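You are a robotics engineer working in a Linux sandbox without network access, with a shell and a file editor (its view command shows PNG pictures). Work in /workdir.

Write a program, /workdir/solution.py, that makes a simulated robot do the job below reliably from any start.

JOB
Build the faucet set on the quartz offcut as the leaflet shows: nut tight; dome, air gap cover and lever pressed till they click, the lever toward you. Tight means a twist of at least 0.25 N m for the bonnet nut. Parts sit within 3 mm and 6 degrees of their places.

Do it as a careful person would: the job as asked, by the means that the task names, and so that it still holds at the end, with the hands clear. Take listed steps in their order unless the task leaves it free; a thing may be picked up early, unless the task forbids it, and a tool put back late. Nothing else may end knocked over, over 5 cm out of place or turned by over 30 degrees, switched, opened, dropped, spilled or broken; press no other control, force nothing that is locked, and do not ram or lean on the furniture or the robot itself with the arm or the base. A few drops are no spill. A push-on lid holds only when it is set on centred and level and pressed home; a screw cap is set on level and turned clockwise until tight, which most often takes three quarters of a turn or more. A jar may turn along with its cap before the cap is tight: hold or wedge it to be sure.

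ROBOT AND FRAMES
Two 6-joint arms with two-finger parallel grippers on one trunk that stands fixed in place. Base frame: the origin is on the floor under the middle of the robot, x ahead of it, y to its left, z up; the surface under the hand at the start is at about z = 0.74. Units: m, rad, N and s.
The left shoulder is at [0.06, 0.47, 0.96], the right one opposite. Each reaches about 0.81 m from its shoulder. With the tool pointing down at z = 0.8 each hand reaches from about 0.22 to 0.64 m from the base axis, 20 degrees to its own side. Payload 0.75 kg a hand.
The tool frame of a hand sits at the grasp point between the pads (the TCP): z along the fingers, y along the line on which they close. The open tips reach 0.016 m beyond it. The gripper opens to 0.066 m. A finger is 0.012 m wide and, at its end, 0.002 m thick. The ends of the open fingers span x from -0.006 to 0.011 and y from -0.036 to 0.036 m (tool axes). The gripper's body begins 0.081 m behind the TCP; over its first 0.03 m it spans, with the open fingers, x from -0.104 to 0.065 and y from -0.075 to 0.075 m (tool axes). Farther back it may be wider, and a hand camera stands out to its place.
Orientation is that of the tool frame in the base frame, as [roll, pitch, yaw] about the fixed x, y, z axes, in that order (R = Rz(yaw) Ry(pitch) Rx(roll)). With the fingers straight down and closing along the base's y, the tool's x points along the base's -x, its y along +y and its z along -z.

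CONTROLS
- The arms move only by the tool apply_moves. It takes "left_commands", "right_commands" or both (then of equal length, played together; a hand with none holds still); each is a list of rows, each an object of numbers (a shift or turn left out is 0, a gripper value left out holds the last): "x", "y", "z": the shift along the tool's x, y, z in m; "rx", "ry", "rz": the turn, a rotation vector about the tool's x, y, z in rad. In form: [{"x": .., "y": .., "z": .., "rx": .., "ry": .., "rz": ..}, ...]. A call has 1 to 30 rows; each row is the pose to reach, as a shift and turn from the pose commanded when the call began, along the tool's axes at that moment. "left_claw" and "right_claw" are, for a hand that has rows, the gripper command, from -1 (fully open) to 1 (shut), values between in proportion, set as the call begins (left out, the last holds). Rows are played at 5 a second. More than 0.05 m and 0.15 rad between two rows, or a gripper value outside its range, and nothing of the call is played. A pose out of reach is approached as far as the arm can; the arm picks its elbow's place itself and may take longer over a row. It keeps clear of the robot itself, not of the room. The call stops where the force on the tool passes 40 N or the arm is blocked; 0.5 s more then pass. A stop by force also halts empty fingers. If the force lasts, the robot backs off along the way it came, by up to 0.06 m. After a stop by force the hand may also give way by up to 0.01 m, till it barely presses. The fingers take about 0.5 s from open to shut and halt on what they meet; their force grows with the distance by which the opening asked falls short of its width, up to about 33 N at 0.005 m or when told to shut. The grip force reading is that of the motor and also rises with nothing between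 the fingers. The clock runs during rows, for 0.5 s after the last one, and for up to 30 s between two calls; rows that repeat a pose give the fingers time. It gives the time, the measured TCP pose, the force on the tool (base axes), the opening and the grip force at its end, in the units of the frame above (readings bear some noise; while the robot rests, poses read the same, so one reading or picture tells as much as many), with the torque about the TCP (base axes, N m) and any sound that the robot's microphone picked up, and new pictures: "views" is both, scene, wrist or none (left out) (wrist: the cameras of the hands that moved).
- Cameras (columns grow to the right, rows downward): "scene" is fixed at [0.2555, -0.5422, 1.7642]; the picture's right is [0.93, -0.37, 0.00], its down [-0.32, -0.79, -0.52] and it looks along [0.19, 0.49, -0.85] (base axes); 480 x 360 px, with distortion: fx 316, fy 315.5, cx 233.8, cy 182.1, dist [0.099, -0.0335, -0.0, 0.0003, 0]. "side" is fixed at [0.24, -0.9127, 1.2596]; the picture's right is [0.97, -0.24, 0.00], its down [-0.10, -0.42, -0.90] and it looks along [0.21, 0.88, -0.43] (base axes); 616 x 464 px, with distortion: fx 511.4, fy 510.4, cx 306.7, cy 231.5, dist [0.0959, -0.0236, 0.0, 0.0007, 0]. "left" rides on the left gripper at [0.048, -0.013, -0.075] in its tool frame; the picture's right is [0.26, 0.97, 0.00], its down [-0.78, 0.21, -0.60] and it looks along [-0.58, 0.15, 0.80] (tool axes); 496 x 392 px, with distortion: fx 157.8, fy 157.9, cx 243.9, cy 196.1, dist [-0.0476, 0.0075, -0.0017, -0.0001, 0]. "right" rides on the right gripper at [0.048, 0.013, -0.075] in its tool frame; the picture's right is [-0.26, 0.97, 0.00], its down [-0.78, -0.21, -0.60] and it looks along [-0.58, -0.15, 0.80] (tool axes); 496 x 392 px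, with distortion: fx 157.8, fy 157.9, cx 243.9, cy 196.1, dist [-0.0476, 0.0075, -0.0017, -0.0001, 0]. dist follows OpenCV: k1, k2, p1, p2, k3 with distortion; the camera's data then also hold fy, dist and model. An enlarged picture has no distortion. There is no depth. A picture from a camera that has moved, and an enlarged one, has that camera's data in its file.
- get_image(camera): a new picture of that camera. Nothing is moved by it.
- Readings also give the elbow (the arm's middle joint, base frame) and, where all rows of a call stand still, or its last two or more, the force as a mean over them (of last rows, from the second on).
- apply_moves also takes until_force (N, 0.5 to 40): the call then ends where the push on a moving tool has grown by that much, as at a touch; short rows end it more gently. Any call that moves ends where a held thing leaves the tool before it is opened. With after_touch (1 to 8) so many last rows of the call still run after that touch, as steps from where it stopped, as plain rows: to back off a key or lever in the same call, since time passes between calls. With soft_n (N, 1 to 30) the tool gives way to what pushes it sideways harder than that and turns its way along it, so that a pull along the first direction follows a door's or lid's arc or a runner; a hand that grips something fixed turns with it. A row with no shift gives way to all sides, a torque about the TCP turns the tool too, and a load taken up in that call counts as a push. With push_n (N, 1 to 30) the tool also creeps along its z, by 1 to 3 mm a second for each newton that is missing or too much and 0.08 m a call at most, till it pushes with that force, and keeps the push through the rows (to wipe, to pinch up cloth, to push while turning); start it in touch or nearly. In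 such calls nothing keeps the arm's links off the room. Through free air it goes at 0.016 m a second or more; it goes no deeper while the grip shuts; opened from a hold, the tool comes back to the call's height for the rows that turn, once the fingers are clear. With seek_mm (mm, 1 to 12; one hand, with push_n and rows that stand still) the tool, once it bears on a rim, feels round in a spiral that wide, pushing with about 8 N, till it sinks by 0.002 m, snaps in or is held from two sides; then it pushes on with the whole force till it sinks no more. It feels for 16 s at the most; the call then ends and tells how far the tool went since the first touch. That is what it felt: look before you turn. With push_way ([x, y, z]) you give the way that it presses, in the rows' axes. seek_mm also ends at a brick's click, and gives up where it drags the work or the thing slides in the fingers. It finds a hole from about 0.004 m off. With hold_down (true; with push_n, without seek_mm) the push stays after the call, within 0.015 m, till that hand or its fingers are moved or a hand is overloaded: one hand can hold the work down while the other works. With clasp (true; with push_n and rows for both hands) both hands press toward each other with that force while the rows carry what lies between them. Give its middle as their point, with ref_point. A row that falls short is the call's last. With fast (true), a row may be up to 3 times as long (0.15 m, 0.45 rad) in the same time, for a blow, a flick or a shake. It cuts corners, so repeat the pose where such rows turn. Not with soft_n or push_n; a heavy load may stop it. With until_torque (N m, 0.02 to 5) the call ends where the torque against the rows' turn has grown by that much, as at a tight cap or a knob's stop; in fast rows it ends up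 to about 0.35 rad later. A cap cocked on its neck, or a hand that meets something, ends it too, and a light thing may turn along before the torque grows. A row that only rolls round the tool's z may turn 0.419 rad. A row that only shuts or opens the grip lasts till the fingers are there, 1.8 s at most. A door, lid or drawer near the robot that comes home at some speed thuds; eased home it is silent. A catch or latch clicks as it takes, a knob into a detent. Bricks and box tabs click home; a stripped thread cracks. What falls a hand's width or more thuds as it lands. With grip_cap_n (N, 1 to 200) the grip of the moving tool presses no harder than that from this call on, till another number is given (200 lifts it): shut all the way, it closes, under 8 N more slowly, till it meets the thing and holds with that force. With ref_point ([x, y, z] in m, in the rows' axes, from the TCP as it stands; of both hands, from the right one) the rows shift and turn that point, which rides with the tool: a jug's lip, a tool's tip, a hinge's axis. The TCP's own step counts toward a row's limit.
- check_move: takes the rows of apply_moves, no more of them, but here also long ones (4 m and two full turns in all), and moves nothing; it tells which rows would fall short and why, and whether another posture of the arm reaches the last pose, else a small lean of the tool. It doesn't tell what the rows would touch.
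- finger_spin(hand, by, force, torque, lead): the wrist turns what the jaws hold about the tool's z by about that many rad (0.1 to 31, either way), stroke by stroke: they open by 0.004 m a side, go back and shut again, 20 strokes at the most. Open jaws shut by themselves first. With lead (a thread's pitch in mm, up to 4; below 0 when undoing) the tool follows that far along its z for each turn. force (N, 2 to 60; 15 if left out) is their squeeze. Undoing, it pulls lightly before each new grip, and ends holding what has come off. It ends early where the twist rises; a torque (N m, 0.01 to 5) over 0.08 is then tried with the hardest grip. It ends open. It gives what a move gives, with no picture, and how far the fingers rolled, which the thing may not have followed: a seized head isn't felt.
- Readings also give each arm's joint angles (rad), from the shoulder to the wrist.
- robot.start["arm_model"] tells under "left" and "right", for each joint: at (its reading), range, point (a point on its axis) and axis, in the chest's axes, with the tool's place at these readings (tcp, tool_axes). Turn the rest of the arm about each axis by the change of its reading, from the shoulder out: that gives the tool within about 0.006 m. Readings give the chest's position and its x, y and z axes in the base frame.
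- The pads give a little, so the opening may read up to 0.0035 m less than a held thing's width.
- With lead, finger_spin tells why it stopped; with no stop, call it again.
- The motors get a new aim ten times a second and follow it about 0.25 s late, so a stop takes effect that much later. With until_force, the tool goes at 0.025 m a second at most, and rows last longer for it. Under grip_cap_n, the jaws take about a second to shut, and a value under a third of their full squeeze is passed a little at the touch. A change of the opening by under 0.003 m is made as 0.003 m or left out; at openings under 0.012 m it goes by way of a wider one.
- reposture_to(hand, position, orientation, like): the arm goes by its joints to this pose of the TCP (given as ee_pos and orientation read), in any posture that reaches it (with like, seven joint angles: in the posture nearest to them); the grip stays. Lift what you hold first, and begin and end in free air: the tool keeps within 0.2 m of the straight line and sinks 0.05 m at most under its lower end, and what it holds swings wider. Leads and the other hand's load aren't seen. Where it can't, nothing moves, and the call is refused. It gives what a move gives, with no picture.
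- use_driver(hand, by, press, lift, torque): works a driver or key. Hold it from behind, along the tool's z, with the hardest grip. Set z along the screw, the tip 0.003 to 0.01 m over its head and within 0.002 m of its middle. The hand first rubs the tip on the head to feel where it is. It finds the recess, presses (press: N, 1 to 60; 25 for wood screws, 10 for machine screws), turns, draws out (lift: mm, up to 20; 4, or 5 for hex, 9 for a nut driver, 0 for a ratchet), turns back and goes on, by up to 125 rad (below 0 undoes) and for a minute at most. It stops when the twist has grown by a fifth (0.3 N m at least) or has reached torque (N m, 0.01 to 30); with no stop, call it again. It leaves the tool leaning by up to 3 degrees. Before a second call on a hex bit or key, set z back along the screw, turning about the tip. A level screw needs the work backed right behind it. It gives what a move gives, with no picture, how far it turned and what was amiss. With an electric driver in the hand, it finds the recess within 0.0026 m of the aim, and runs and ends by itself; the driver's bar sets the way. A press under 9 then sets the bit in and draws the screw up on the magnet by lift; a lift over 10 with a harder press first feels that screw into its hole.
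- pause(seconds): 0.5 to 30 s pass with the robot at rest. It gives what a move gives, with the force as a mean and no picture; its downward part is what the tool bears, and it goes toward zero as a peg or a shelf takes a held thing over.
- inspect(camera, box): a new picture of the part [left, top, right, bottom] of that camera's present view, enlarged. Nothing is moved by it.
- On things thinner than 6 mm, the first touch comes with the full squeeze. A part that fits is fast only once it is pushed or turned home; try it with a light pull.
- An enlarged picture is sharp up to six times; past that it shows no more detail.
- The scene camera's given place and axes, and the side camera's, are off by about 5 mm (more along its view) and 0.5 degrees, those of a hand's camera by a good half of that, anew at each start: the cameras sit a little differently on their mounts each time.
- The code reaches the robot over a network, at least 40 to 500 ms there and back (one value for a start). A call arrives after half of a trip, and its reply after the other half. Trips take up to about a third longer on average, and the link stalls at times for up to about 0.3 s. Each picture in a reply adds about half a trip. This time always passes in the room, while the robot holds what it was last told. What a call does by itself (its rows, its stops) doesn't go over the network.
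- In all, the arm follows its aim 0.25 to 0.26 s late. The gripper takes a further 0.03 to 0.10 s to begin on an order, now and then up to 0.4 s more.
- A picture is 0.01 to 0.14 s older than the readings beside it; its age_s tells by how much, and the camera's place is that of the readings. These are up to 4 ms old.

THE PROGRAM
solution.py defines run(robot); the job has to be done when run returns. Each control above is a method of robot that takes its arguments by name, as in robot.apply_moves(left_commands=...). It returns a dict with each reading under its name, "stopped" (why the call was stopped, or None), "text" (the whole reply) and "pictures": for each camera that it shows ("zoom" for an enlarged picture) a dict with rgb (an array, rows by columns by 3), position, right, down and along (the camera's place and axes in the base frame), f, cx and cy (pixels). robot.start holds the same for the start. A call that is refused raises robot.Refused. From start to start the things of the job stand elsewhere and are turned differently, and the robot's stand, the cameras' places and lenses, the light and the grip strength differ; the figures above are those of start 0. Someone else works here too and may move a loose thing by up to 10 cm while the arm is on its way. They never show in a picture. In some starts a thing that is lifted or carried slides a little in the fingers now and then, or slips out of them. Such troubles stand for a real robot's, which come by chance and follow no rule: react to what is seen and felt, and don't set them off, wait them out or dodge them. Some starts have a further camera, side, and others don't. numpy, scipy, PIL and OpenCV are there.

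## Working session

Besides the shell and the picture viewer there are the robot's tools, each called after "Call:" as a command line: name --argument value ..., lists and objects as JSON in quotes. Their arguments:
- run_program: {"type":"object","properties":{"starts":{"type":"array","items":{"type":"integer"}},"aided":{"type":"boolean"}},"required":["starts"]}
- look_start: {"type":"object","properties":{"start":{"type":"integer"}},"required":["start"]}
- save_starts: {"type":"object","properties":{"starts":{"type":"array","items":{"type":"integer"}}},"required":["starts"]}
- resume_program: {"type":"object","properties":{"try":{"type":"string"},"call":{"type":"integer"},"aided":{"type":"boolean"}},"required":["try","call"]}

Start 0 reads:
clock: 0.0
left_ee_pos: [0.3361, 0.1081, 1.0112]
left_orientation: [3.124, -0.014, 3.136]
left_ft_force: [0.8, 0.5, 0.1]
left_moment: [-0.06, -0.04, -0.02]
left_width: 0.066
left_gripper_force: 0.1
left_joint angles: [0.92, 0.356, 0.0, 1.248, 0.0, 1.562, 0.913]
left_elbow: [0.1569, 0.3429, 1.2209]
right_ee_pos: [0.3239, -0.1416, 1.0124]
right_orientation: [-3.126, -0.014, -3.138]
right_ft_force: [-0.5, -0.1, 0.5]
right_moment: [-0.03, 0.02, 0.01]
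right_width: 0.066
right_gripper_force: 0.2
right_joint angles: [0.894, 0.232, 0.0, 1.428, 0.002, 1.504, 0.888]
right_elbow: [0.1389, -0.371, 1.2381]
chest position: [-0.0002, 0.0, 0.9598]
chest axes: [[1.0, 0.0, 0.0], [0.0, 1.0, 0.0], [0.0, 0.0, 1.0]]
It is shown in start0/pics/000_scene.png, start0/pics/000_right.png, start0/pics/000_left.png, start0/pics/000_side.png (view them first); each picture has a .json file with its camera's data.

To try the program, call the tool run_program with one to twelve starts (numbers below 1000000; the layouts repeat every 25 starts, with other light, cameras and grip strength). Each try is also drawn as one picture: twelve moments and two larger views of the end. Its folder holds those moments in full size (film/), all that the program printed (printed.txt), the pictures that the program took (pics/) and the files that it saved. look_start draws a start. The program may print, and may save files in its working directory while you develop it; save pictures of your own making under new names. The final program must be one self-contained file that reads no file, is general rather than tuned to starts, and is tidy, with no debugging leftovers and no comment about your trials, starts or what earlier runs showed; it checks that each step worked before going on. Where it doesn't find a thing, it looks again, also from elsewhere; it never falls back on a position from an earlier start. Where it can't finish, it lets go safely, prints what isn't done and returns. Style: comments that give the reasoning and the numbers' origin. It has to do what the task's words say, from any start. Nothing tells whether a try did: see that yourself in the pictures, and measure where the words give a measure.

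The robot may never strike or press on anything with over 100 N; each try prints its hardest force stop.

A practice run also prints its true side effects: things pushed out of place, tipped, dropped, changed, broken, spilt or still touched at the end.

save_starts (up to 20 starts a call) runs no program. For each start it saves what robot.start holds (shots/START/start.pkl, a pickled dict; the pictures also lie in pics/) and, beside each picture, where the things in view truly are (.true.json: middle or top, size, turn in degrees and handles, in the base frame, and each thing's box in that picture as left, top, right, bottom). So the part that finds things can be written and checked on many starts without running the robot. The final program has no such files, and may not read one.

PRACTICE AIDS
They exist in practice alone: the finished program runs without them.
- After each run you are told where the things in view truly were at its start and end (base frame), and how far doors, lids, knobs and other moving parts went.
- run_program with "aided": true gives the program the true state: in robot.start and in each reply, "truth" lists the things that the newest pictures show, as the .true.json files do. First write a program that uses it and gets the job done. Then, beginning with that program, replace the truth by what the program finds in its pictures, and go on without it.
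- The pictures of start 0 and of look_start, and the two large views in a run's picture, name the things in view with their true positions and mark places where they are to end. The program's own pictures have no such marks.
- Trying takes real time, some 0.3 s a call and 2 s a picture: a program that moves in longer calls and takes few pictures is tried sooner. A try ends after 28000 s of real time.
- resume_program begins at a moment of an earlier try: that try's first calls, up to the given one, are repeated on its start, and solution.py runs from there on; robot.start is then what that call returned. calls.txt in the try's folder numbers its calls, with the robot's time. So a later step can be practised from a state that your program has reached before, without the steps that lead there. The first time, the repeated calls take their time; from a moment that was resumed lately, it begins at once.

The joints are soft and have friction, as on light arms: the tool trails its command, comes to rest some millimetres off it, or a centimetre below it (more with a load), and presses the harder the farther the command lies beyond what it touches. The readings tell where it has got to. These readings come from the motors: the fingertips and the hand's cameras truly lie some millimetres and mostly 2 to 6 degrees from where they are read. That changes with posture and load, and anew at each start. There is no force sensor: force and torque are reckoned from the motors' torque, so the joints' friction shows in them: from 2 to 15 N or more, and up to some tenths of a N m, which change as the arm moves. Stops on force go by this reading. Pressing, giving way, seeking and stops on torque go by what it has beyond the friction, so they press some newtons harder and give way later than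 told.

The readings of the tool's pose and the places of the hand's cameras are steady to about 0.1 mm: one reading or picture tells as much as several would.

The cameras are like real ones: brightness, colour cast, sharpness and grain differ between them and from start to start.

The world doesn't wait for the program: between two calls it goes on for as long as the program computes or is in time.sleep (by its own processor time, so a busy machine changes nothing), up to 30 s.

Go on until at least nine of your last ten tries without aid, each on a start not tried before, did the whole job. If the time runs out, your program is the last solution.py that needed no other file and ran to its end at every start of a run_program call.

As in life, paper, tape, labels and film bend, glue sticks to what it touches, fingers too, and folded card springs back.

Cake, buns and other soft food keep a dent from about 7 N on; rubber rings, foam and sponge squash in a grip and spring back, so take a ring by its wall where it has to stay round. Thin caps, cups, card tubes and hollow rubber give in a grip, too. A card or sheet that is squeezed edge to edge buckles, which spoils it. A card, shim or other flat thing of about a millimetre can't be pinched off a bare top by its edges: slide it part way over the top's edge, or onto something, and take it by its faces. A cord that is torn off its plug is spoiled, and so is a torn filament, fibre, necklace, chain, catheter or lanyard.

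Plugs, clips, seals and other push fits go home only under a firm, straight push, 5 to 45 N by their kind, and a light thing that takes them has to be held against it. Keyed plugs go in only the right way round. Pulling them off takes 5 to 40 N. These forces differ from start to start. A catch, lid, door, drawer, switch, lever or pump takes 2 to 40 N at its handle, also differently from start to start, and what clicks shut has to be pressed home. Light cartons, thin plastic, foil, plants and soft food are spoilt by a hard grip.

```bash
cd /workdir; ls -laR . | head -50; nproc; free -g; python3 -c "import cv2, numpy, scipy; print(cv2.__version__, numpy.__version__, scipy.__version__)"; for f in start0/pics/*.json; do echo $f; cat $f; echo; done
```

```text
.:
total 16
drwxr-xr-x  4 agent agent 4096 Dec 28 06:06 .
drwxr-xr-x 22 root  root  4096 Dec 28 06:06 ..
drwxr-xr-x  2 agent agent 4096 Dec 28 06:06 pics
drwxr-xr-x  3 agent agent 4096 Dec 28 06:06 start0

./pics:
total 8
drwxr-xr-x 2 agent agent 4096 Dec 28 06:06 .
drwxr-xr-x 4 agent agent 4096 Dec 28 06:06 ..

./start0:
total 12
drwxr-xr-x 3 agent agent 4096 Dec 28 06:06 .
drwxr-xr-x 4 agent agent 4096 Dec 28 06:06 ..
drwxr-xr-x 2 agent agent 4096 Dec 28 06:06 pics

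./start0/pics:
total 1296
drwxr-xr-x 2 agent agent   4096 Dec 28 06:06 .
drwxr-xr-x 3 agent agent   4096 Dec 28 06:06 ..
-rw-r--r-- 1 agent agent    277 Jan  1  1970 000_left.json
-rw-r--r-- 1 agent agent 263428 Jan  1  1970 000_left.png
-rw-r--r-- 1 agent agent    281 Jan  1  1970 000_right.json
-rw-r--r-- 1 agent agent 303220 Jan  1  1970 000_right.png
-rw-r--r-- 1 agent agent    272 Jan  1  1970 000_scene.json
-rw-r--r-- 1 agent agent 287966 Jan  1  1970 000_scene.png
-rw-r--r-- 1 agent agent    271 Jan  1  1970 000_side.json
-rw-r--r-- 1 agent agent 437800 Jan  1  1970 000_side.png
2
               total        used        free      shared  buff/cache   available
Mem:               3           0           3           0           0           3
Swap:              0           0           0
4.12.0 2.3.5 1.16.1
start0/pics/000_left.json
{"position": [0.288, 0.0932, 1.0869], "right": [-0.2523, 0.9674, 0.0218], "down": [0.7849, 0.1914, 0.5895], "along": [0.5661, 0.1659, -0.8075], "f": 157.8, "cx": 243.9, "cy": 196.1, "fy": 157.9, "dist": [-0.0476, 0.0075, -0.0017, -0.0001, 0], "model": "radial", "age_s": 0.066}
start0/pics/000_right.json
{"position": [0.2768, -0.1271, 1.0878], "right": [0.2511, 0.9677, -0.0178], "down": [0.7842, -0.1927, 0.5899], "along": [0.5673, -0.1622, -0.8074], "f": 157.8, "cx": 243.9, "cy": 196.1, "fy": 157.9, "dist": [-0.0476, 0.0075, -0.0017, -0.0001, 0], "model": "radial", "age_s": 0.081}
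start0/pics/000_scene.json
{"position": [0.2555, -0.5422, 1.7642], "right": [0.9288, -0.3706, 0.0], "down": [-0.3155, -0.7908, -0.5245], "along": [0.1944, 0.4872, -0.8514], "f": 316.0, "cx": 233.8, "cy": 182.1, "fy": 315.5, "dist": [0.099, -0.0335, -0.0, 0.0003, 0], "model": "radial", "age_s": 0.1}
start0/pics/000_side.json
{"position": [0.24, -0.9127, 1.2596], "right": [0.9719, -0.2353, 0.0], "down": [-0.1005, -0.4152, -0.9041], "along": [0.2127, 0.8788, -0.4272], "f": 511.4, "cx": 306.7, "cy": 231.5, "fy": 510.4, "dist": [0.0959, -0.0236, 0.0, 0.0007, 0], "model": "radial", "age_s": 0.09}
```

View /workdir/start0/pics/000_scene.png

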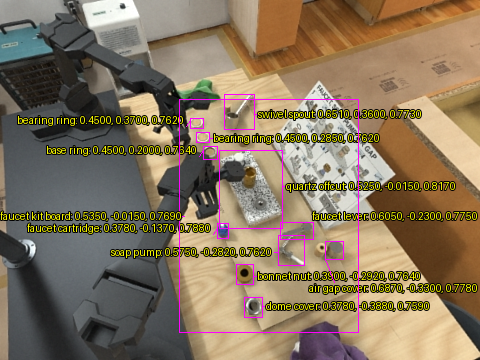

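View /workdir/start0/pics/000_right.png

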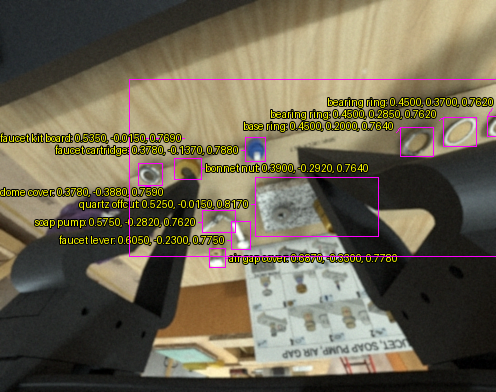

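View /workdir/start0/pics/000_left.png

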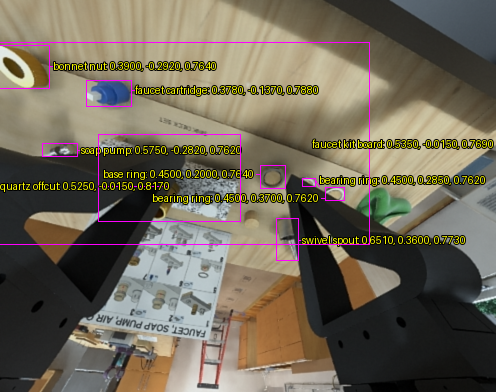

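View /workdir/start0/pics/000_side.png

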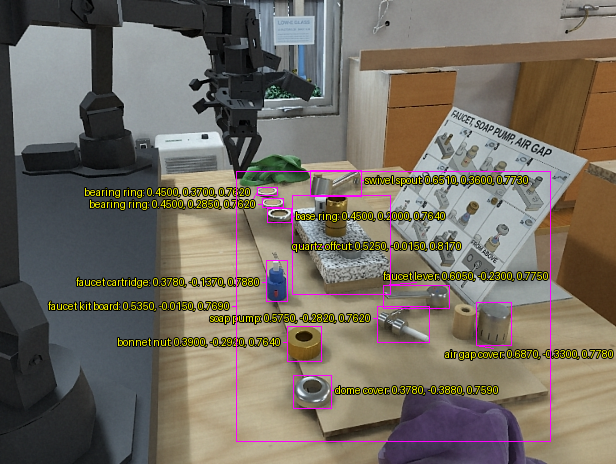

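Call:
save_starts --starts '[0,1,2,3,4,5,6,7,8,9,10,11]'

```text
shots/0: start.pkl, pics/000_scene.true.json, pics/000_right.true.json, pics/000_left.true.json, pics/000_side.true.json
shots/1: start.pkl, pics/000_scene.true.json, pics/000_right.true.json, pics/000_left.true.json, pics/000_side.true.json
shots/2: start.pkl, pics/000_scene.true.json, pics/000_right.true.json, pics/000_left.true.json, pics/000_side.true.json
shots/3: start.pkl, pics/000_scene.true.json, pics/000_right.true.json, pics/000_left.true.json, pics/000_side.true.json
shots/4: start.pkl, pics/000_scene.true.json, pics/000_right.true.json, pics/000_left.true.json, pics/000_side.true.json
shots/5: start.pkl, pics/000_scene.true.json, pics/000_right.true.json, pics/000_left.true.json, pics/000_side.true.json
shots/6: start.pkl, pics/000_scene.true.json, pics/000_right.true.json, pics/000_left.true.json, pics/000_side.true.json
shots/7: start.pkl, pics/000_scene.true.json, pics/000_right.true.json, pics/000_left.true.json, pics/000_side.true.json
shots/8: start.pkl, pics/000_scene.true.json, pics/000_right.true.json, pics/000_left.true.json, pics/000_side.true.json
shots/9: start.pkl, pics/000_scene.true.json, pics/000_right.true.json, pics/000_left.true.json, pics/000_side.true.json
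shots/10: start.pkl, pics/000_scene.true.json, pics/000_right.true.json, pics/000_left.true.json, pics/000_side.true.json
shots/11: start.pkl, pics/000_scene.true.json, pics/000_right.true.json, pics/000_left.true.json, pics/000_side.true.json
```

Call:
look_start --start 1

```text
clock: 0.0
left_ee_pos: [0.2807, 0.0723, 1.0685]
left_orientation: [3.123, -0.01, 3.14]
left_ft_force: [0.1, 0.9, -0.6]
left_moment: [0.03, -0.04, 0.0]
left_width: 0.0661
left_gripper_force: 0.1
left_joint angles: [1.063, 0.368, 0.0, 1.037, 0.002, 1.759, 1.061]
left_elbow: [0.1389, 0.327, 1.2179]
right_ee_pos: [0.3053, -0.1787, 1.0902]
right_orientation: [-3.126, -0.014, -3.138]
right_ft_force: [-1.1, -0.2, -0.2]
right_moment: [0.03, -0.03, -0.01]
right_width: 0.0661
right_gripper_force: 0.0
right_joint angles: [0.871, 0.094, 0.0, 1.354, 0.002, 1.716, 0.866]
right_elbow: [0.1161, -0.4029, 1.2531]
chest position: [-0.0002, -0.0, 0.9601]
chest axes: [[1.0, 0.0, 0.0], [0.0, 1.0, 0.0], [0.0, 0.0, 1.0]]
pictures: runs/002_start1/pics/000_scene.png, runs/002_start1/pics/000_right.png, runs/002_start1/pics/000_left.png, runs/002_start1/pics/000_side.png
```

```bash
cd /workdir; ls -R shots/0 runs; cat shots/0/pics/000_scene.true.json; python3 -c "
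import pickle
d=pickle.load(open('shots/0/start.pkl','rb'))
for k,v in d.items():
    if k=='pictures':
        for c,p in v.items(): print(c,{kk:(vv.shape if hasattr(vv,'shape') else vv) for kk,vv in p.items()})
    else: print(k,':',v)
"
```

```text
runs:
002_start1

runs/002_start1:
pics

runs/002_start1/pics:
000_left.json
000_left.png
000_right.json
000_right.png
000_scene.json
000_scene.png
000_side.json
000_side.png

shots/0:
pics
start.pkl

shots/0/pics:
000_left.json
000_left.png
000_left.true.json
000_right.json
000_right.png
000_right.true.json
000_scene.json
000_scene.png
000_scene.true.json
000_side.json
000_side.png
000_side.true.json
{"time_s": 0.0, "things": [{"name": "base ring", "centre": [0.45, 0.2, 0.764], "size": [0.058, 0.058, 0.01], "yaw": -90.0, "tilt": 0, "foot_top_z": [0.759, 0.769], "box": [203, 146, 217, 159]}, {"name": "bearing ring", "centre": [0.45, 0.285, 0.762], "size": [0.054, 0.054, 0.004], "yaw": -90.0, "tilt": 0, "foot_top_z": [0.76, 0.764], "box": [196, 132, 209, 142]}, {"name": "swivel spout", "centre": [0.651, 0.36, 0.773], "size": [0.054, 0.22, 0.086], "yaw": 129.0, "tilt": 20, "foot_top_z": [0.695, 0.851], "box": [224, 94, 254, 129]}, {"name": "bearing ring", "centre": [0.45, 0.37, 0.762], "size": [0.054, 0.054, 0.004], "yaw": -90.0, "tilt": 0, "foot_top_z": [0.76, 0.764], "box": [190, 118, 203, 128]}, {"name": "faucet cartridge", "centre": [0.378, -0.137, 0.788], "size": [0.035, 0.038, 0.073], "yaw": -14.0, "tilt": 0, "foot_top_z": [0.752, 0.825], "box": [217, 223, 228, 238]}, {"name": "soap pump", "centre": [0.575, -0.282, 0.762], "size": [0.026, 0.082, 0.09], "yaw": -133.0, "tilt": 92, "foot_top_z": [0.742, 0.781], "box": [278, 235, 304, 265]}, {"name": "bonnet nut", "centre": [0.39, -0.292, 0.764], "size": [0.053, 0.053, 0.024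], "yaw": -85.0, "tilt": 0, "foot_top_z": [0.752, 0.776], "box": [236, 264, 253, 284]}, {"name": "dome cover", "centre": [0.378, -0.388, 0.759], "size": [0.052, 0.052, 0.014], "yaw": 113.0, "tilt": 0, "foot_top_z": [0.752, 0.766], "box": [244, 297, 262, 317]}, {"name": "faucet lever", "centre": [0.605, -0.23, 0.775], "size": [0.039, 0.117, 0.035], "yaw": -90.0, "tilt": 2, "foot_top_z": [0.754, 0.795], "box": [280, 222, 313, 239]}, {"name": "air gap cover", "centre": [0.687, -0.33, 0.778], "size": [0.045, 0.045, 0.052], "yaw": -166.0, "tilt": 0, "foot_top_z": [0.752, 0.804], "box": [325, 241, 343, 259]}, {"name": "quartz offcut", "centre": [0.525, -0.015, 0.817], "size": [0.28, 0.12, 0.131], "yaw": -90.0, "tilt": 0, "foot_top_z": [0.752, 0.883], "box": [219, 150, 282, 228]}, {"name": "faucet kit board", "centre": [0.535, -0.015, 0.769], "size": [0.88, 0.32, 0.059], "yaw": -90.0, "tilt": 0, "foot_top_z": [0.74, 0.799], "box": [179, 99, 358, 332]}]}stopped : None
text : clock: 0.0
left_ee_pos: [0.3361, 0.1081, 1.0112]
left_orientation: [3.124, -0.014, 3.136]
left_ft_force: [0.8, 0.5, 0.1]
left_moment: [-0.06, -0.04, -0.02]
left_width: 0.066
left_gripper_force: 0.1
left_joint angles: [0.92, 0.356, 0.0, 1.248, 0.0, 1.562, 0.913]
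left_elbow: [0.1569, 0.3429, 1.2209]
right_ee_pos: [0.3239, -0.1416, 1.0124]
right_orientation: [-3.126, -0.014, -3.138]
right_ft_force: [-0.5, -0.1, 0.5]
right_moment: [-0.03, 0.02, 0.01]
right_width: 0.066
right_gripper_force: 0.2
right_joint angles: [0.894, 0.232, 0.0, 1.428, 0.002, 1.504, 0.888]
right_elbow: [0.1389, -0.371, 1.2381]
chest position: [-0.0002, 0.0, 0.9598]
chest axes: [[1.0, 0.0, 0.0], [0.0, 1.0, 0.0], [0.0, 0.0, 1.0]]
clock : 0.0
left_ee_pos : [0.3361, 0.1081, 1.0112]
left_orientation : [3.124, -0.014, 3.136]
left_ft_force : [0.8, 0.5, 0.1]
left_moment : [-0.06, -0.04, -0.02]
left_width : 0.066
left_gripper_force : 0.1
left_joint angles : [0.92, 0.356, 0.0, 1.248, 0.0, 1.562, 0.913]
left_elbow : [0.1569, 0.3429, 1.2209]
right_ee_pos : [0.3239, -0.1416, 1.0124]
right_orientation : [-3.126, -0.014, -3.138]
right_ft_force : [-0.5, -0.1, 0.5]
right_moment : [-0.03, 0.02, 0.01]
right_width : 0.066
right_gripper_force : 0.2
right_joint angles : [0.894, 0.232, 0.0, 1.428, 0.002, 1.504, 0.888]
right_elbow : [0.1389, -0.371, 1.2381]
chest position : [-0.0002, 0.0, 0.9598]
chest axes : [[1.0, 0.0, 0.0], [0.0, 1.0, 0.0], [0.0, 0.0, 1.0]]
scene {'position': (3,), 'right': (3,), 'down': (3,), 'along': (3,), 'f': 316.0, 'cx': 233.8, 'cy': 182.1, 'fy': 315.5, 'dist': (5,), 'model': 'radial', 'age_s': 0.1, 'rgb': (360, 480, 3)}
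right {'position': (3,), 'right': (3,), 'down': (3,), 'along': (3,), 'f': 157.8, 'cx': 243.9, 'cy': 196.1, 'fy': 157.9, 'dist': (5,), 'model': 'radial', 'age_s': 0.081, 'rgb': (392, 496, 3)}
left {'position': (3,), 'right': (3,), 'down': (3,), 'along': (3,), 'f': 157.8, 'cx': 243.9, 'cy': 196.1, 'fy': 157.9, 'dist': (5,), 'model': 'radial', 'age_s': 0.066, 'rgb': (392, 496, 3)}
side {'position': (3,), 'right': (3,), 'down': (3,), 'along': (3,), 'f': 511.4, 'cx': 306.7, 'cy': 231.5, 'fy': 510.4, 'dist': (5,), 'model': 'radial', 'age_s': 0.09, 'rgb': (464, 616, 3)}
arm_model : {'left': {'at': [0.91909, 0.35552, 0.0, 1.24704, 0.00087, 1.56277, 0.91351], 'range': [[-3.05433, 3.05433], [-1.81514, 1.22173], [0.0, 0.0], [0.03491, 3.10669], [-3.05433, 3.05433], [-1.8326, 2.19911], [-3.05433, 3.05433]], 'point': [[0.06, 0.47, -0.0481], [0.06, 0.47, 0.0], [0.06, 0.47, 0.0], [0.1572, 0.3426, 0.2605], [0.2784, 0.1837, 0.2542], [0.339, 0.1042, 0.251], [0.3375, 0.1061, 0.1463]], 'axis': [[0.0, 0.0, -1.0], [0.7951, 0.6065, 0.0], [0.0, 0.0, 0.0], [0.7951, 0.6065, 0.0], [-0.6062, 0.7947, 0.0318], [0.795, 0.6065, -0.0009], [0.0151, -0.0183, 0.9997]], 'slides': [False, False, False, False, False, False, False], 'tcp': [0.3361, 0.1079, 0.0513], 'tool_axes': [[-0.9999, 0.0046, 0.0144], [0.0049, 0.9998, 0.0183], [-0.0143, 0.0183, -0.9997]]}, 'right': {'at': [0.89378, 0.23126, 0.0, 1.42733, 0.00105, 1.50412, 0.8889], 'range': [[-3.05433, 3.05433], [-1.81514, 1.22173], [0.0, 0.0], [0.03491, 3.10669], [-3.05433, 3.05433], [-1.8326, 2.19911], [-3.05433, 3.05433]], 'point': [[0.06, -0.47, -0.048], [0.06, -0.47, 0.0], [0.06, -0.47, 0.0], [0.1394, -0.3712, 0.2784], [0.2642, -0.2159, 0.2608], [0.3266, -0.1383, 0.2521], [0.3252, -0.14, 0.1473]], 'axis': [[0.0, 0.0, 1.0], [-0.7794, 0.6265, 0.0], [0.0,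 0.0, 0.0], [-0.7794, 0.6265, 0.0], [0.6241, 0.7764, -0.0877], [-0.7794, 0.6266, 0.0011], [-0.0141, -0.0158, -0.9998]], 'slides': [False, False, False, False, False, False, False], 'tcp': [0.3239, -0.1415, 0.0524], 'tool_axes': [[-0.9999, -0.0039, 0.0133], [-0.0041, 0.9999, -0.0157], [-0.0133, -0.0158, -0.9998]]}}
```

View /workdir/runs/002_start1/pics/000_scene.png

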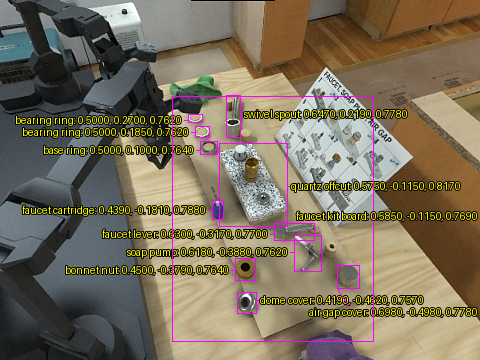

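View /workdir/runs/002_start1/pics/000_side.png

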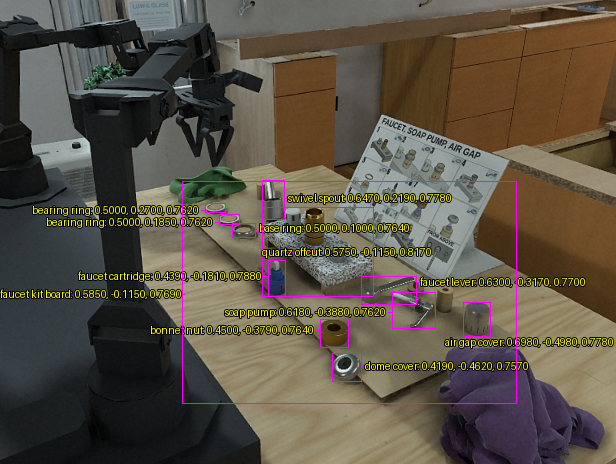

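```bash
cd /workdir; cat > solution.py <<'EOF'
import numpy as np, cv2
def save(n, r):
    p = r['pictures']['zoom']
    cv2.imwrite(n+'.png', cv2.cvtColor(p['rgb'], cv2.COLOR_RGB2BGR))
    print(n, {k:(v.shape if k=='rgb' else v) for k,v in p.items()})
def run(robot):
    print(dir(robot))
    print(robot.start.keys())
    print(robot.start.get('truth'))
    save('leaf', robot.inspect(camera='side', box=[385,100,595,290]))
    save('leaf1', robot.inspect(camera='side', box=[400,110,500,200]))
    save('leaf2', robot.inspect(camera='side', box=[480,130,585,220]))
    save('leaf3', robot.inspect(camera='side', box=[390,170,490,260]))
    save('leaf4', robot.inspect(camera='side', box=[450,195,555,285]))
    save('quartz', robot.inspect(camera='side', box=[280,190,400,300]))
    save('rings', robot.inspect(camera='side', box=[245,160,365,240]))
    save('right', robot.inspect(camera='side', box=[370,270,520,360]))
    save('cart', robot.inspect(camera='side', box=[240,240,320,310]))
    save('nut', robot.inspect(camera='side', box=[260,320,360,415]))
    save('sleaf', robot.inspect(camera='scene', box=[270,75,400,210]))
    save('sq', robot.inspect(camera='scene', box=[190,90,310,240]))
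EOF
```

```text
(no output)
```

Call:
run_program --starts '[0]' --aided true

```text
start 0: the program ran to its end; ended at 3 s after 12 calls; force stops 0; side effects: none; picture: runs/003_start0/film.png
truly, at the start (base frame, m): base ring middle [0.45, 0.2, 0.764], turned -90.0 degrees; bearing ring middle [0.45, 0.285, 0.762], turned -90.0 degrees; swivel spout middle [0.651, 0.36, 0.773], turned 129.0 degrees; bearing ring middle [0.45, 0.37, 0.762], turned -90.0 degrees; faucet cartridge middle [0.378, -0.137, 0.788], turned -14.0 degrees; soap pump middle [0.575, -0.282, 0.762], turned -133.0 degrees; bonnet nut middle [0.39, -0.292, 0.764], turned -85.0 degrees; dome cover middle [0.378, -0.388, 0.759], turned 113.0 degrees; faucet lever middle [0.605, -0.23, 0.775], turned -90.0 degrees; air gap cover middle [0.687, -0.33, 0.778], turned -166.0 degrees; quartz offcut middle [0.525, -0.015, 0.817], turned -90.0 degrees; faucet kit board middle [0.535, -0.015, 0.769], turned -90.0 degrees
truly, at the end (base frame, m): base ring middle [0.45, 0.2, 0.764], turned -90.0 degrees; bearing ring middle [0.45, 0.285, 0.762], turned -90.0 degrees; swivel spout middle [0.651, 0.36, 0.773], turned 129.0 degrees; bearing ring middle [0.45, 0.37, 0.762], turned -90.0 degrees; faucet cartridge middle [0.378, -0.137, 0.788], turned -14.0 degrees; soap pump middle [0.575, -0.282, 0.762], turned -133.0 degrees; bonnet nut middle [0.39, -0.292, 0.764], turned -85.0 degrees; dome cover middle [0.378, -0.388, 0.759], turned 113.0 degrees; faucet lever middle [0.605, -0.23, 0.775], turned -90.0 degrees; air gap cover middle [0.687, -0.33, 0.778], turned -166.0 degrees; quartz offcut middle [0.525, -0.015, 0.817], turned -90.0 degrees; faucet kit board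 middle [0.535, -0.015, 0.769], turned -90.0 degrees
y([ 0.2127,  0.8788, -0.4272]), 'f': 2654.3, 'cx': -839.2, 'cy': 520.3, 'age_s': 0.086, 'rgb': (462, 616, 3)}
leaf3 {'position': array([ 0.24  , -0.9127,  1.2596]), 'right': array([ 0.9719, -0.2353,  0.    ]), 'down': array([-0.1005, -0.4152, -0.9041]), 'along': array([ 0.2127,  0.8788, -0.4272]), 'f': 2630.5, 'cx': -371.2, 'cy': 315.6, 'age_s': 0.085, 'rgb': (462, 616, 3)}
leaf4 {'position': array([ 0.24  , -0.9127,  1.2596]), 'right': array([ 0.9719, -0.2353,  0.    ]), 'down': array([-0.1005, -0.4152, -0.9041]), 'along': array([ 0.2127,  0.8788, -0.4272]), 'f': 2640.0, 'cx': -686.2, 'cy': 187.3, 'age_s': 0.098, 'rgb': (462, 616, 3)}
quartz {'position': array([ 0.24  , -0.9127,  1.2596]), 'right': array([ 0.9719, -0.2353,  0.    ]), 'down': array([-0.1005, -0.4152, -0.9041]), 'along': array([ 0.2127,  0.8788, -0.4272]), 'f': 2146.7, 'cx': 168.8, 'cy': 174.3, 'age_s': 0.078, 'rgb': (462, 616, 3)}
rings {'position': array([ 0.24  , -0.9127,  1.2596]), 'right': array([ 0.9719, -0.2353,  0.    ]), 'down': array([-0.1005, -0.4152, -0.9041]), 'along': array([ 0.2127,  0.8788, -0.4272]), 'f': 2628.2, 'cx': 316.6, 'cy': 392.8, 'age_s': 0.067, 'rgb': (462, 616, 3)}
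right {'position': array([ 0.24  , -0.9127,  1.2596]), 'right': array([ 0.9719, -0.2353,  0.    ]), 'down': array([-0.1005, -0.4152, -0.9041]), 'along': array([ 0.2127,  0.8788, -0.4272]), 'f': 2143.9, 'cx': -263.5, 'cy': -116.5, 'age_s': 0.09, 'rgb': (462, 616, 3)}
cart {'position': array([ 0.24  , -0.9127,  1.2596]), 'right': array([ 0.9719, -0.2353,  0.    ]), 'down': array([-0.1005, -0.4152, -0.9041]), 'along': array([ 0.2127,  0.8788, -0.4272]), 'f': 3376.5, 'cx': 483.7, 'cy': -56.3, 'age_s': 0.09, 'rgb': (462, 616, 3)}
nut {'position': array([ 0.24  , -0.9127,  1.2596]), 'right': array([ 0.9719, -0.2353,  0.    ]), 'down': array([-0.1005, -0.4152, -0.9041]), 'along': array([ 0.2127,  0.8788, -0.4272]), 'f': 2528.7, 'cx': 291.6, 'cy': -436.7, 'age_s': 0.092, 'rgb': (462, 616, 3)}
sleaf {'position': array([ 0.2555, -0.5422,  1.7642]), 'right': array([ 0.9288, -0.3706,  0.    ]), 'down': array([-0.3155, -0.7908, -0.5245]), 'along': array([ 0.1944,  0.4872, -0.8514]), 'f': 845.8, 'cx': -25.1, 'cy': 283.6, 'age_s': 0.092, 'rgb': (358, 480, 3)}
sq {'position': array([ 0.2555, -0.5422,  1.7642]), 'right': array([ 0.9288, -0.3706,  0.    ]), 'down': array([-0.3155, -0.7908, -0.5245]), 'along': array([ 0.1944,  0.4872, -0.8514]), 'f': 758.6, 'cx': 201.4, 'cy': 219.5, 'age_s': 0.095, 'rgb': (358, 480, 3)}
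```

```bash
cd /workdir; ls -R runs/003_start0; head -c 5000 runs/003_start0/printed.txt; cat runs/003_start0/calls.txt
```

```text
runs/003_start0:
calls.txt
cart.png
film
film.png
leaf.png
leaf1.png
leaf2.png
leaf3.png
leaf4.png
nut.png
pics
printed.txt
quartz.png
right.png
rings.png
sleaf.png
solution.py
sq.png

runs/003_start0/film:
00_0s.png
01_0s.png
02_0s.png
03_0s.png
04_0s.png
05_0s.png
06_3s.png
07_3s.png
08_3s.png
09_3s.png
10_3s.png
11_3s.png

runs/003_start0/pics:
000_left.json
000_left.png
000_right.json
000_right.png
000_scene.json
000_scene.png
000_side.json
000_side.png
001_zoom.json
001_zoom.png
002_zoom.json
002_zoom.png
003_zoom.json
003_zoom.png
004_zoom.json
004_zoom.png
005_zoom.json
005_zoom.png
006_zoom.json
006_zoom.png
007_zoom.json
007_zoom.png
008_zoom.json
008_zoom.png
009_zoom.json
009_zoom.png
010_zoom.json
010_zoom.png
011_zoom.json
011_zoom.png
012_zoom.json
012_zoom.png
['Refused', '__class__', '__delattr__', '__dict__', '__dir__', '__doc__', '__eq__', '__firstlineno__', '__format__', '__ge__', '__getattr__', '__getattribute__', '__getstate__', '__gt__', '__hash__', '__init__', '__init_subclass__', '__le__', '__lt__', '__module__', '__ne__', '__new__', '__reduce__', '__reduce_ex__', '__repr__', '__setattr__', '__sizeof__', '__static_attributes__', '__str__', '__subclasshook__', '__weakref__', '_answer', '_n', 'start']
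dict_keys(['stopped', 'text', 'clock', 'left_ee_pos', 'left_orientation', 'left_ft_force', 'left_moment', 'left_width', 'left_gripper_force', 'left_joint angles', 'left_elbow', 'right_ee_pos', 'right_orientation', 'right_ft_force', 'right_moment', 'right_width', 'right_gripper_force', 'right_joint angles', 'right_elbow', 'chest position', 'chest axes', 'truth', 'pictures', 'arm_model'])
[{'name': 'base ring', 'centre': [0.45, 0.2, 0.764], 'size': [0.058, 0.058, 0.01], 'yaw': -90.0, 'tilt': 0, 'foot_top_z': [0.759, 0.769]}, {'name': 'bearing ring', 'centre': [0.45, 0.285, 0.762], 'size': [0.054, 0.054, 0.004], 'yaw': -90.0, 'tilt': 0, 'foot_top_z': [0.76, 0.764]}, {'name': 'swivel spout', 'centre': [0.651, 0.36, 0.773], 'size': [0.054, 0.22, 0.086], 'yaw': 129.0, 'tilt': 20, 'foot_top_z': [0.695, 0.851]}, {'name': 'bearing ring', 'centre': [0.45, 0.37, 0.762], 'size': [0.054, 0.054, 0.004], 'yaw': -90.0, 'tilt': 0, 'foot_top_z': [0.76, 0.764]}, {'name': 'faucet cartridge', 'centre': [0.378, -0.137, 0.788], 'size': [0.035, 0.038, 0.073], 'yaw': -14.0, 'tilt': 0, 'foot_top_z': [0.752, 0.825]}, {'name': 'soap pump', 'centre': [0.575, -0.282, 0.762], 'size': [0.026, 0.082, 0.09], 'yaw': -133.0, 'tilt': 92, 'foot_top_z': [0.742, 0.781]}, {'name': 'bonnet nut', 'centre': [0.39, -0.292, 0.764], 'size': [0.053, 0.053, 0.024], 'yaw': -85.0, 'tilt': 0, 'foot_top_z': [0.752, 0.776]}, {'name': 'dome cover', 'centre': [0.378, -0.388, 0.759], 'size': [0.052, 0.052, 0.014], 'yaw': 113.0, 'tilt': 0, 'foot_top_z': [0.752, 0.766]}, {'name': 'faucet lever', 'centre': [0.605, -0.23, 0.775], 'size': [0.039, 0.117, 0.035], 'yaw': -90.0, 'tilt': 2, 'foot_top_z': [0.754, 0.795]}, {'name': 'air gap cover', 'centre': [0.687, -0.33, 0.778], 'size': [0.045, 0.045, 0.052], 'yaw': -166.0, 'tilt': 0, 'foot_top_z':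 [0.752, 0.804]}, {'name': 'quartz offcut', 'centre': [0.525, -0.015, 0.817], 'size': [0.28, 0.12, 0.131], 'yaw': -90.0, 'tilt': 0, 'foot_top_z': [0.752, 0.883]}, {'name': 'faucet kit board', 'centre': [0.535, -0.015, 0.769], 'size': [0.88, 0.32, 0.059], 'yaw': -90.0, 'tilt': 0, 'foot_top_z': [0.74, 0.799]}]
leaf {'position': array([ 0.24  , -0.9127,  1.2596]), 'right': array([ 0.9719, -0.2353,  0.    ]), 'down': array([-0.1005, -0.4152, -0.9041]), 'along': array([ 0.2127,  0.8788, -0.4272]), 'f': 1249.9, 'cx': -129.6, 'cy': 319.1, 'age_s': 0.073, 'rgb': (462, 616, 3)}
leaf1 {'position': array([ 0.24  , -0.9127,  1.2596]), 'right': array([ 0.9719, -0.2353,  0.    ]), 'down': array([-0.1005, -0.4152, -0.9041]), 'along': array([ 0.2127,  0.8788, -0.4272]), 'f': 2637.6, 'cx': -422.2, 'cy': 622.6, 'age_s': 0.096, 'rgb': (462, 616, 3)}
leaf2 {'position': array([ 0.24  , -0.9127,  1.2596]), 'right': array([ 0.9719, -0.2353,  0.    ]), 'down': array([-0.1005, -0.4152, -0.9041]), 'along': array([ 0.2127,  0.8788, -0.4272]), 'f': 2654.3, 'cx': -839.2, 'cy': 520.3, 'age_s': 0.086, 'rgb': (462, 616, 3)}
leaf3 {'position': array([ 0.24  , -0.9127,  1.2596]), 'right': array([ 0.9719, -0.2353,  0.    ]), 'down': array([-0.1005, -0.4152, -0.9041]), 'along': array([ 0.2127,  0.8788, -0.4272]), 'f': 2630.5, 'cx': -371.2, 'cy': 315.6, 'age_s': 0.085, 'rgb': (462, 616, 3)}
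leaf4 {'position': array([ 0.24  , -0.9127,  1.2596]), 'right': array([ 0.9719, -0.2353,  0.    ]), 'down': array([-0.1005, -0.4152, -0.9041]), 'along': array([ 0.2127,  0.8788, -0.4272]), 'f': 2640.0, 'cx': -686.2, 'cy': 187.3, 'age_s': 0.098, 'rgb': (462, 616, 3)}
quartz {'position': array([ 0.24  , -0.9127,  1.2596]), 'right': array([ 0.9719, -0.2353,  0.    ]), 'down': array([-0.1005, -0.4152, -0.9041]), 'along': array([ 0.2127,  0.8788, -0.4272]), 'f': 2146.7, 'cx': 168.8, 'cy': 174.3, 'age_s': 0.078, 'rgb': (462, 616, 3)}
rings {'position': array([ 0.24  , -0.9127,  1.2596]), 'right': array([ 0.9719, -0.2353,  0.    ]), 'down': array([-0.1005, -0.4152, -0.9041]), 'along': array([ 0.2127,  0.8788, -0.4272]), 'f': 2628.2, 'cx': 316.6, 'cy': 392.8, 'age_s': 0.067, 'rgb': (462, 616, 3)}
right {'position': array([ 0.24  , -0.9127,  1.2596]), 'right': array([ 0.9719, -0.2353,  0.    ]), 'down': array([-0.1005, -0.4152, -0.9041]), 'along': array([ 0.2127,  0.8788, -0.4272]), 'f': 2143.9, 'cx': -263.5, 'cy': -116.5, 'age_s': 0.09, 'rgb': (462, 616, 3)}
cart {'position': array([ 0.24  , -0.9127,  1.2596]), 'right': array([ 0.9719, -0.2353,  0.    ]), 'down': array([-0.1005, -0.4152, -0.9041]), 'along': array([ 0.2127,  0.8788, -0.4272]), 'f': 3376.5, 'cx': 483.7, 'cy': -56.3, 'age_s': 0.09, 'rgb': (462, 616, 3)}
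nut {'position': array1 0.1 s inspect
2 0.4 s inspect
3 0.7 s inspect
4 1.0 s inspect
5 1.3 s inspect
6 1.6 s inspect
7 1.9 s inspect
8 2.2 s inspect
9 2.5 s inspect
10 2.7 s inspect
11 3.0 s inspect
12 3.3 s inspect
```

View /workdir/runs/003_start0/film.png

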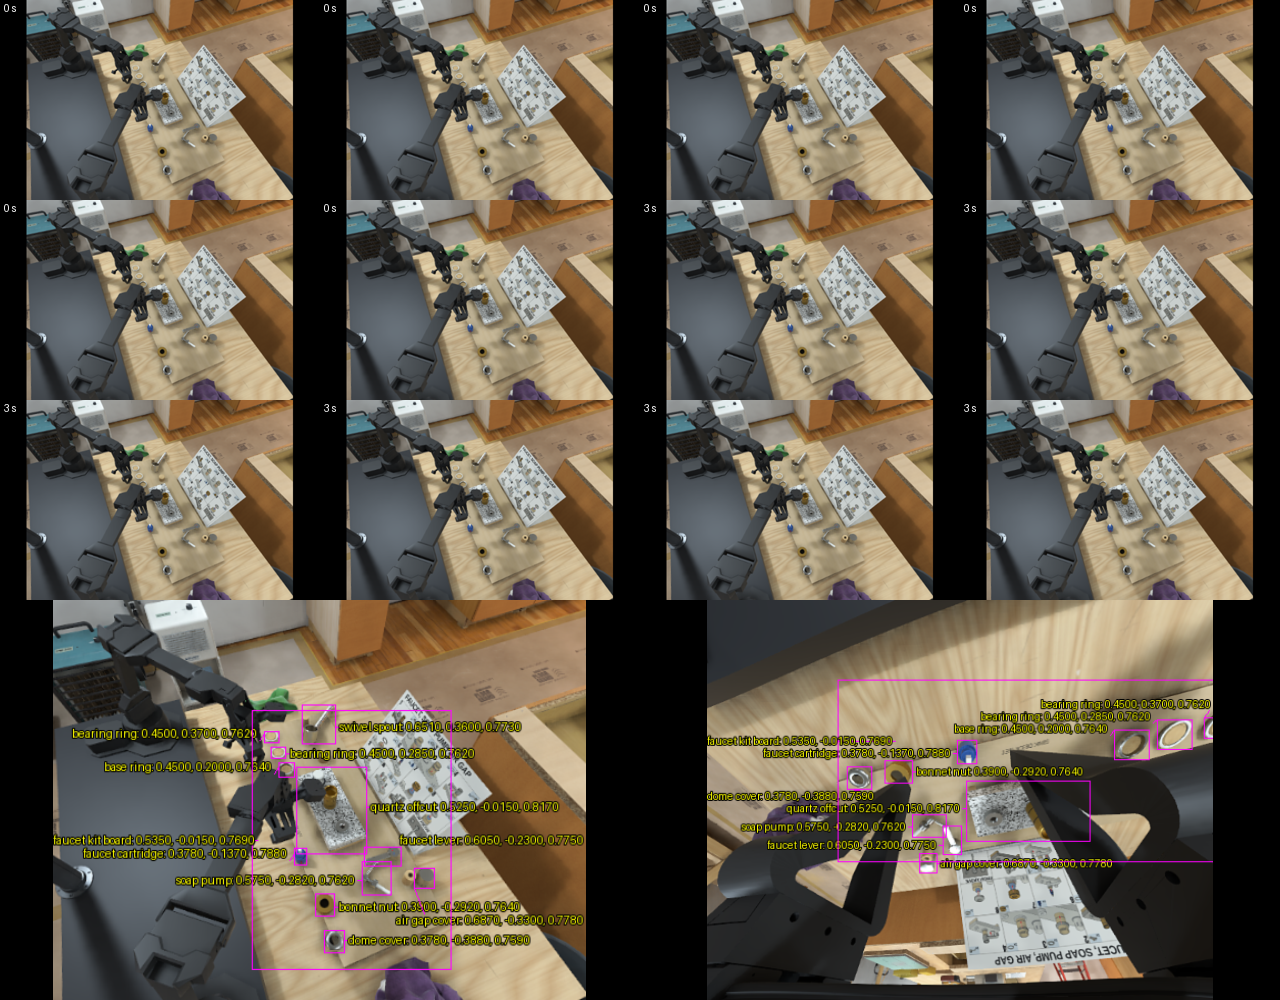

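```bash
cd /workdir; mkdir -p v; cat > mont.py <<'EOF'
import sys, cv2, numpy as np
def mont(files, out, cols=2, scale=1.0, label=True):
    ims=[cv2.imread(f) if isinstance(f,str) else f for f in files]
    ims=[cv2.resize(i,None,fx=scale,fy=scale,interpolation=cv2.INTER_AREA if scale<1 else cv2.INTER_CUBIC) for i in ims]
    h=max(i.shape[0] for i in ims); w=max(i.shape[1] for i in ims)
    rows=(len(ims)+cols-1)//cols
    o=np.zeros((rows*h,cols*w,3),np.uint8)
    for k,i in enumerate(ims):
        i=i.copy()
        if label and isinstance(files[k],str): cv2.putText(i,'/'.join(files[k].split('/')[-3:])[-40:],(3,12),0,0.4,(0,255,255),1)
        o[k//cols*h:k//cols*h+i.shape[0],k%cols*w:k%cols*w+i.shape[1]]=i
    cv2.imwrite(out,o)
if __name__=='__main__':
    mont(sys.argv[4:],sys.argv[1],int(sys.argv[2]),float(sys.argv[3]))
EOF
R=runs/003_start0; python3 mont.py v/a.png 2 1 $R/leaf1.png $R/leaf2.png $R/leaf3.png $R/leaf4.png; python3 mont.py v/b.png 3 0.9 $R/quartz.png $R/rings.png $R/right.png $R/cart.png $R/nut.png $R/sq.png
```

```text
(no output)
```

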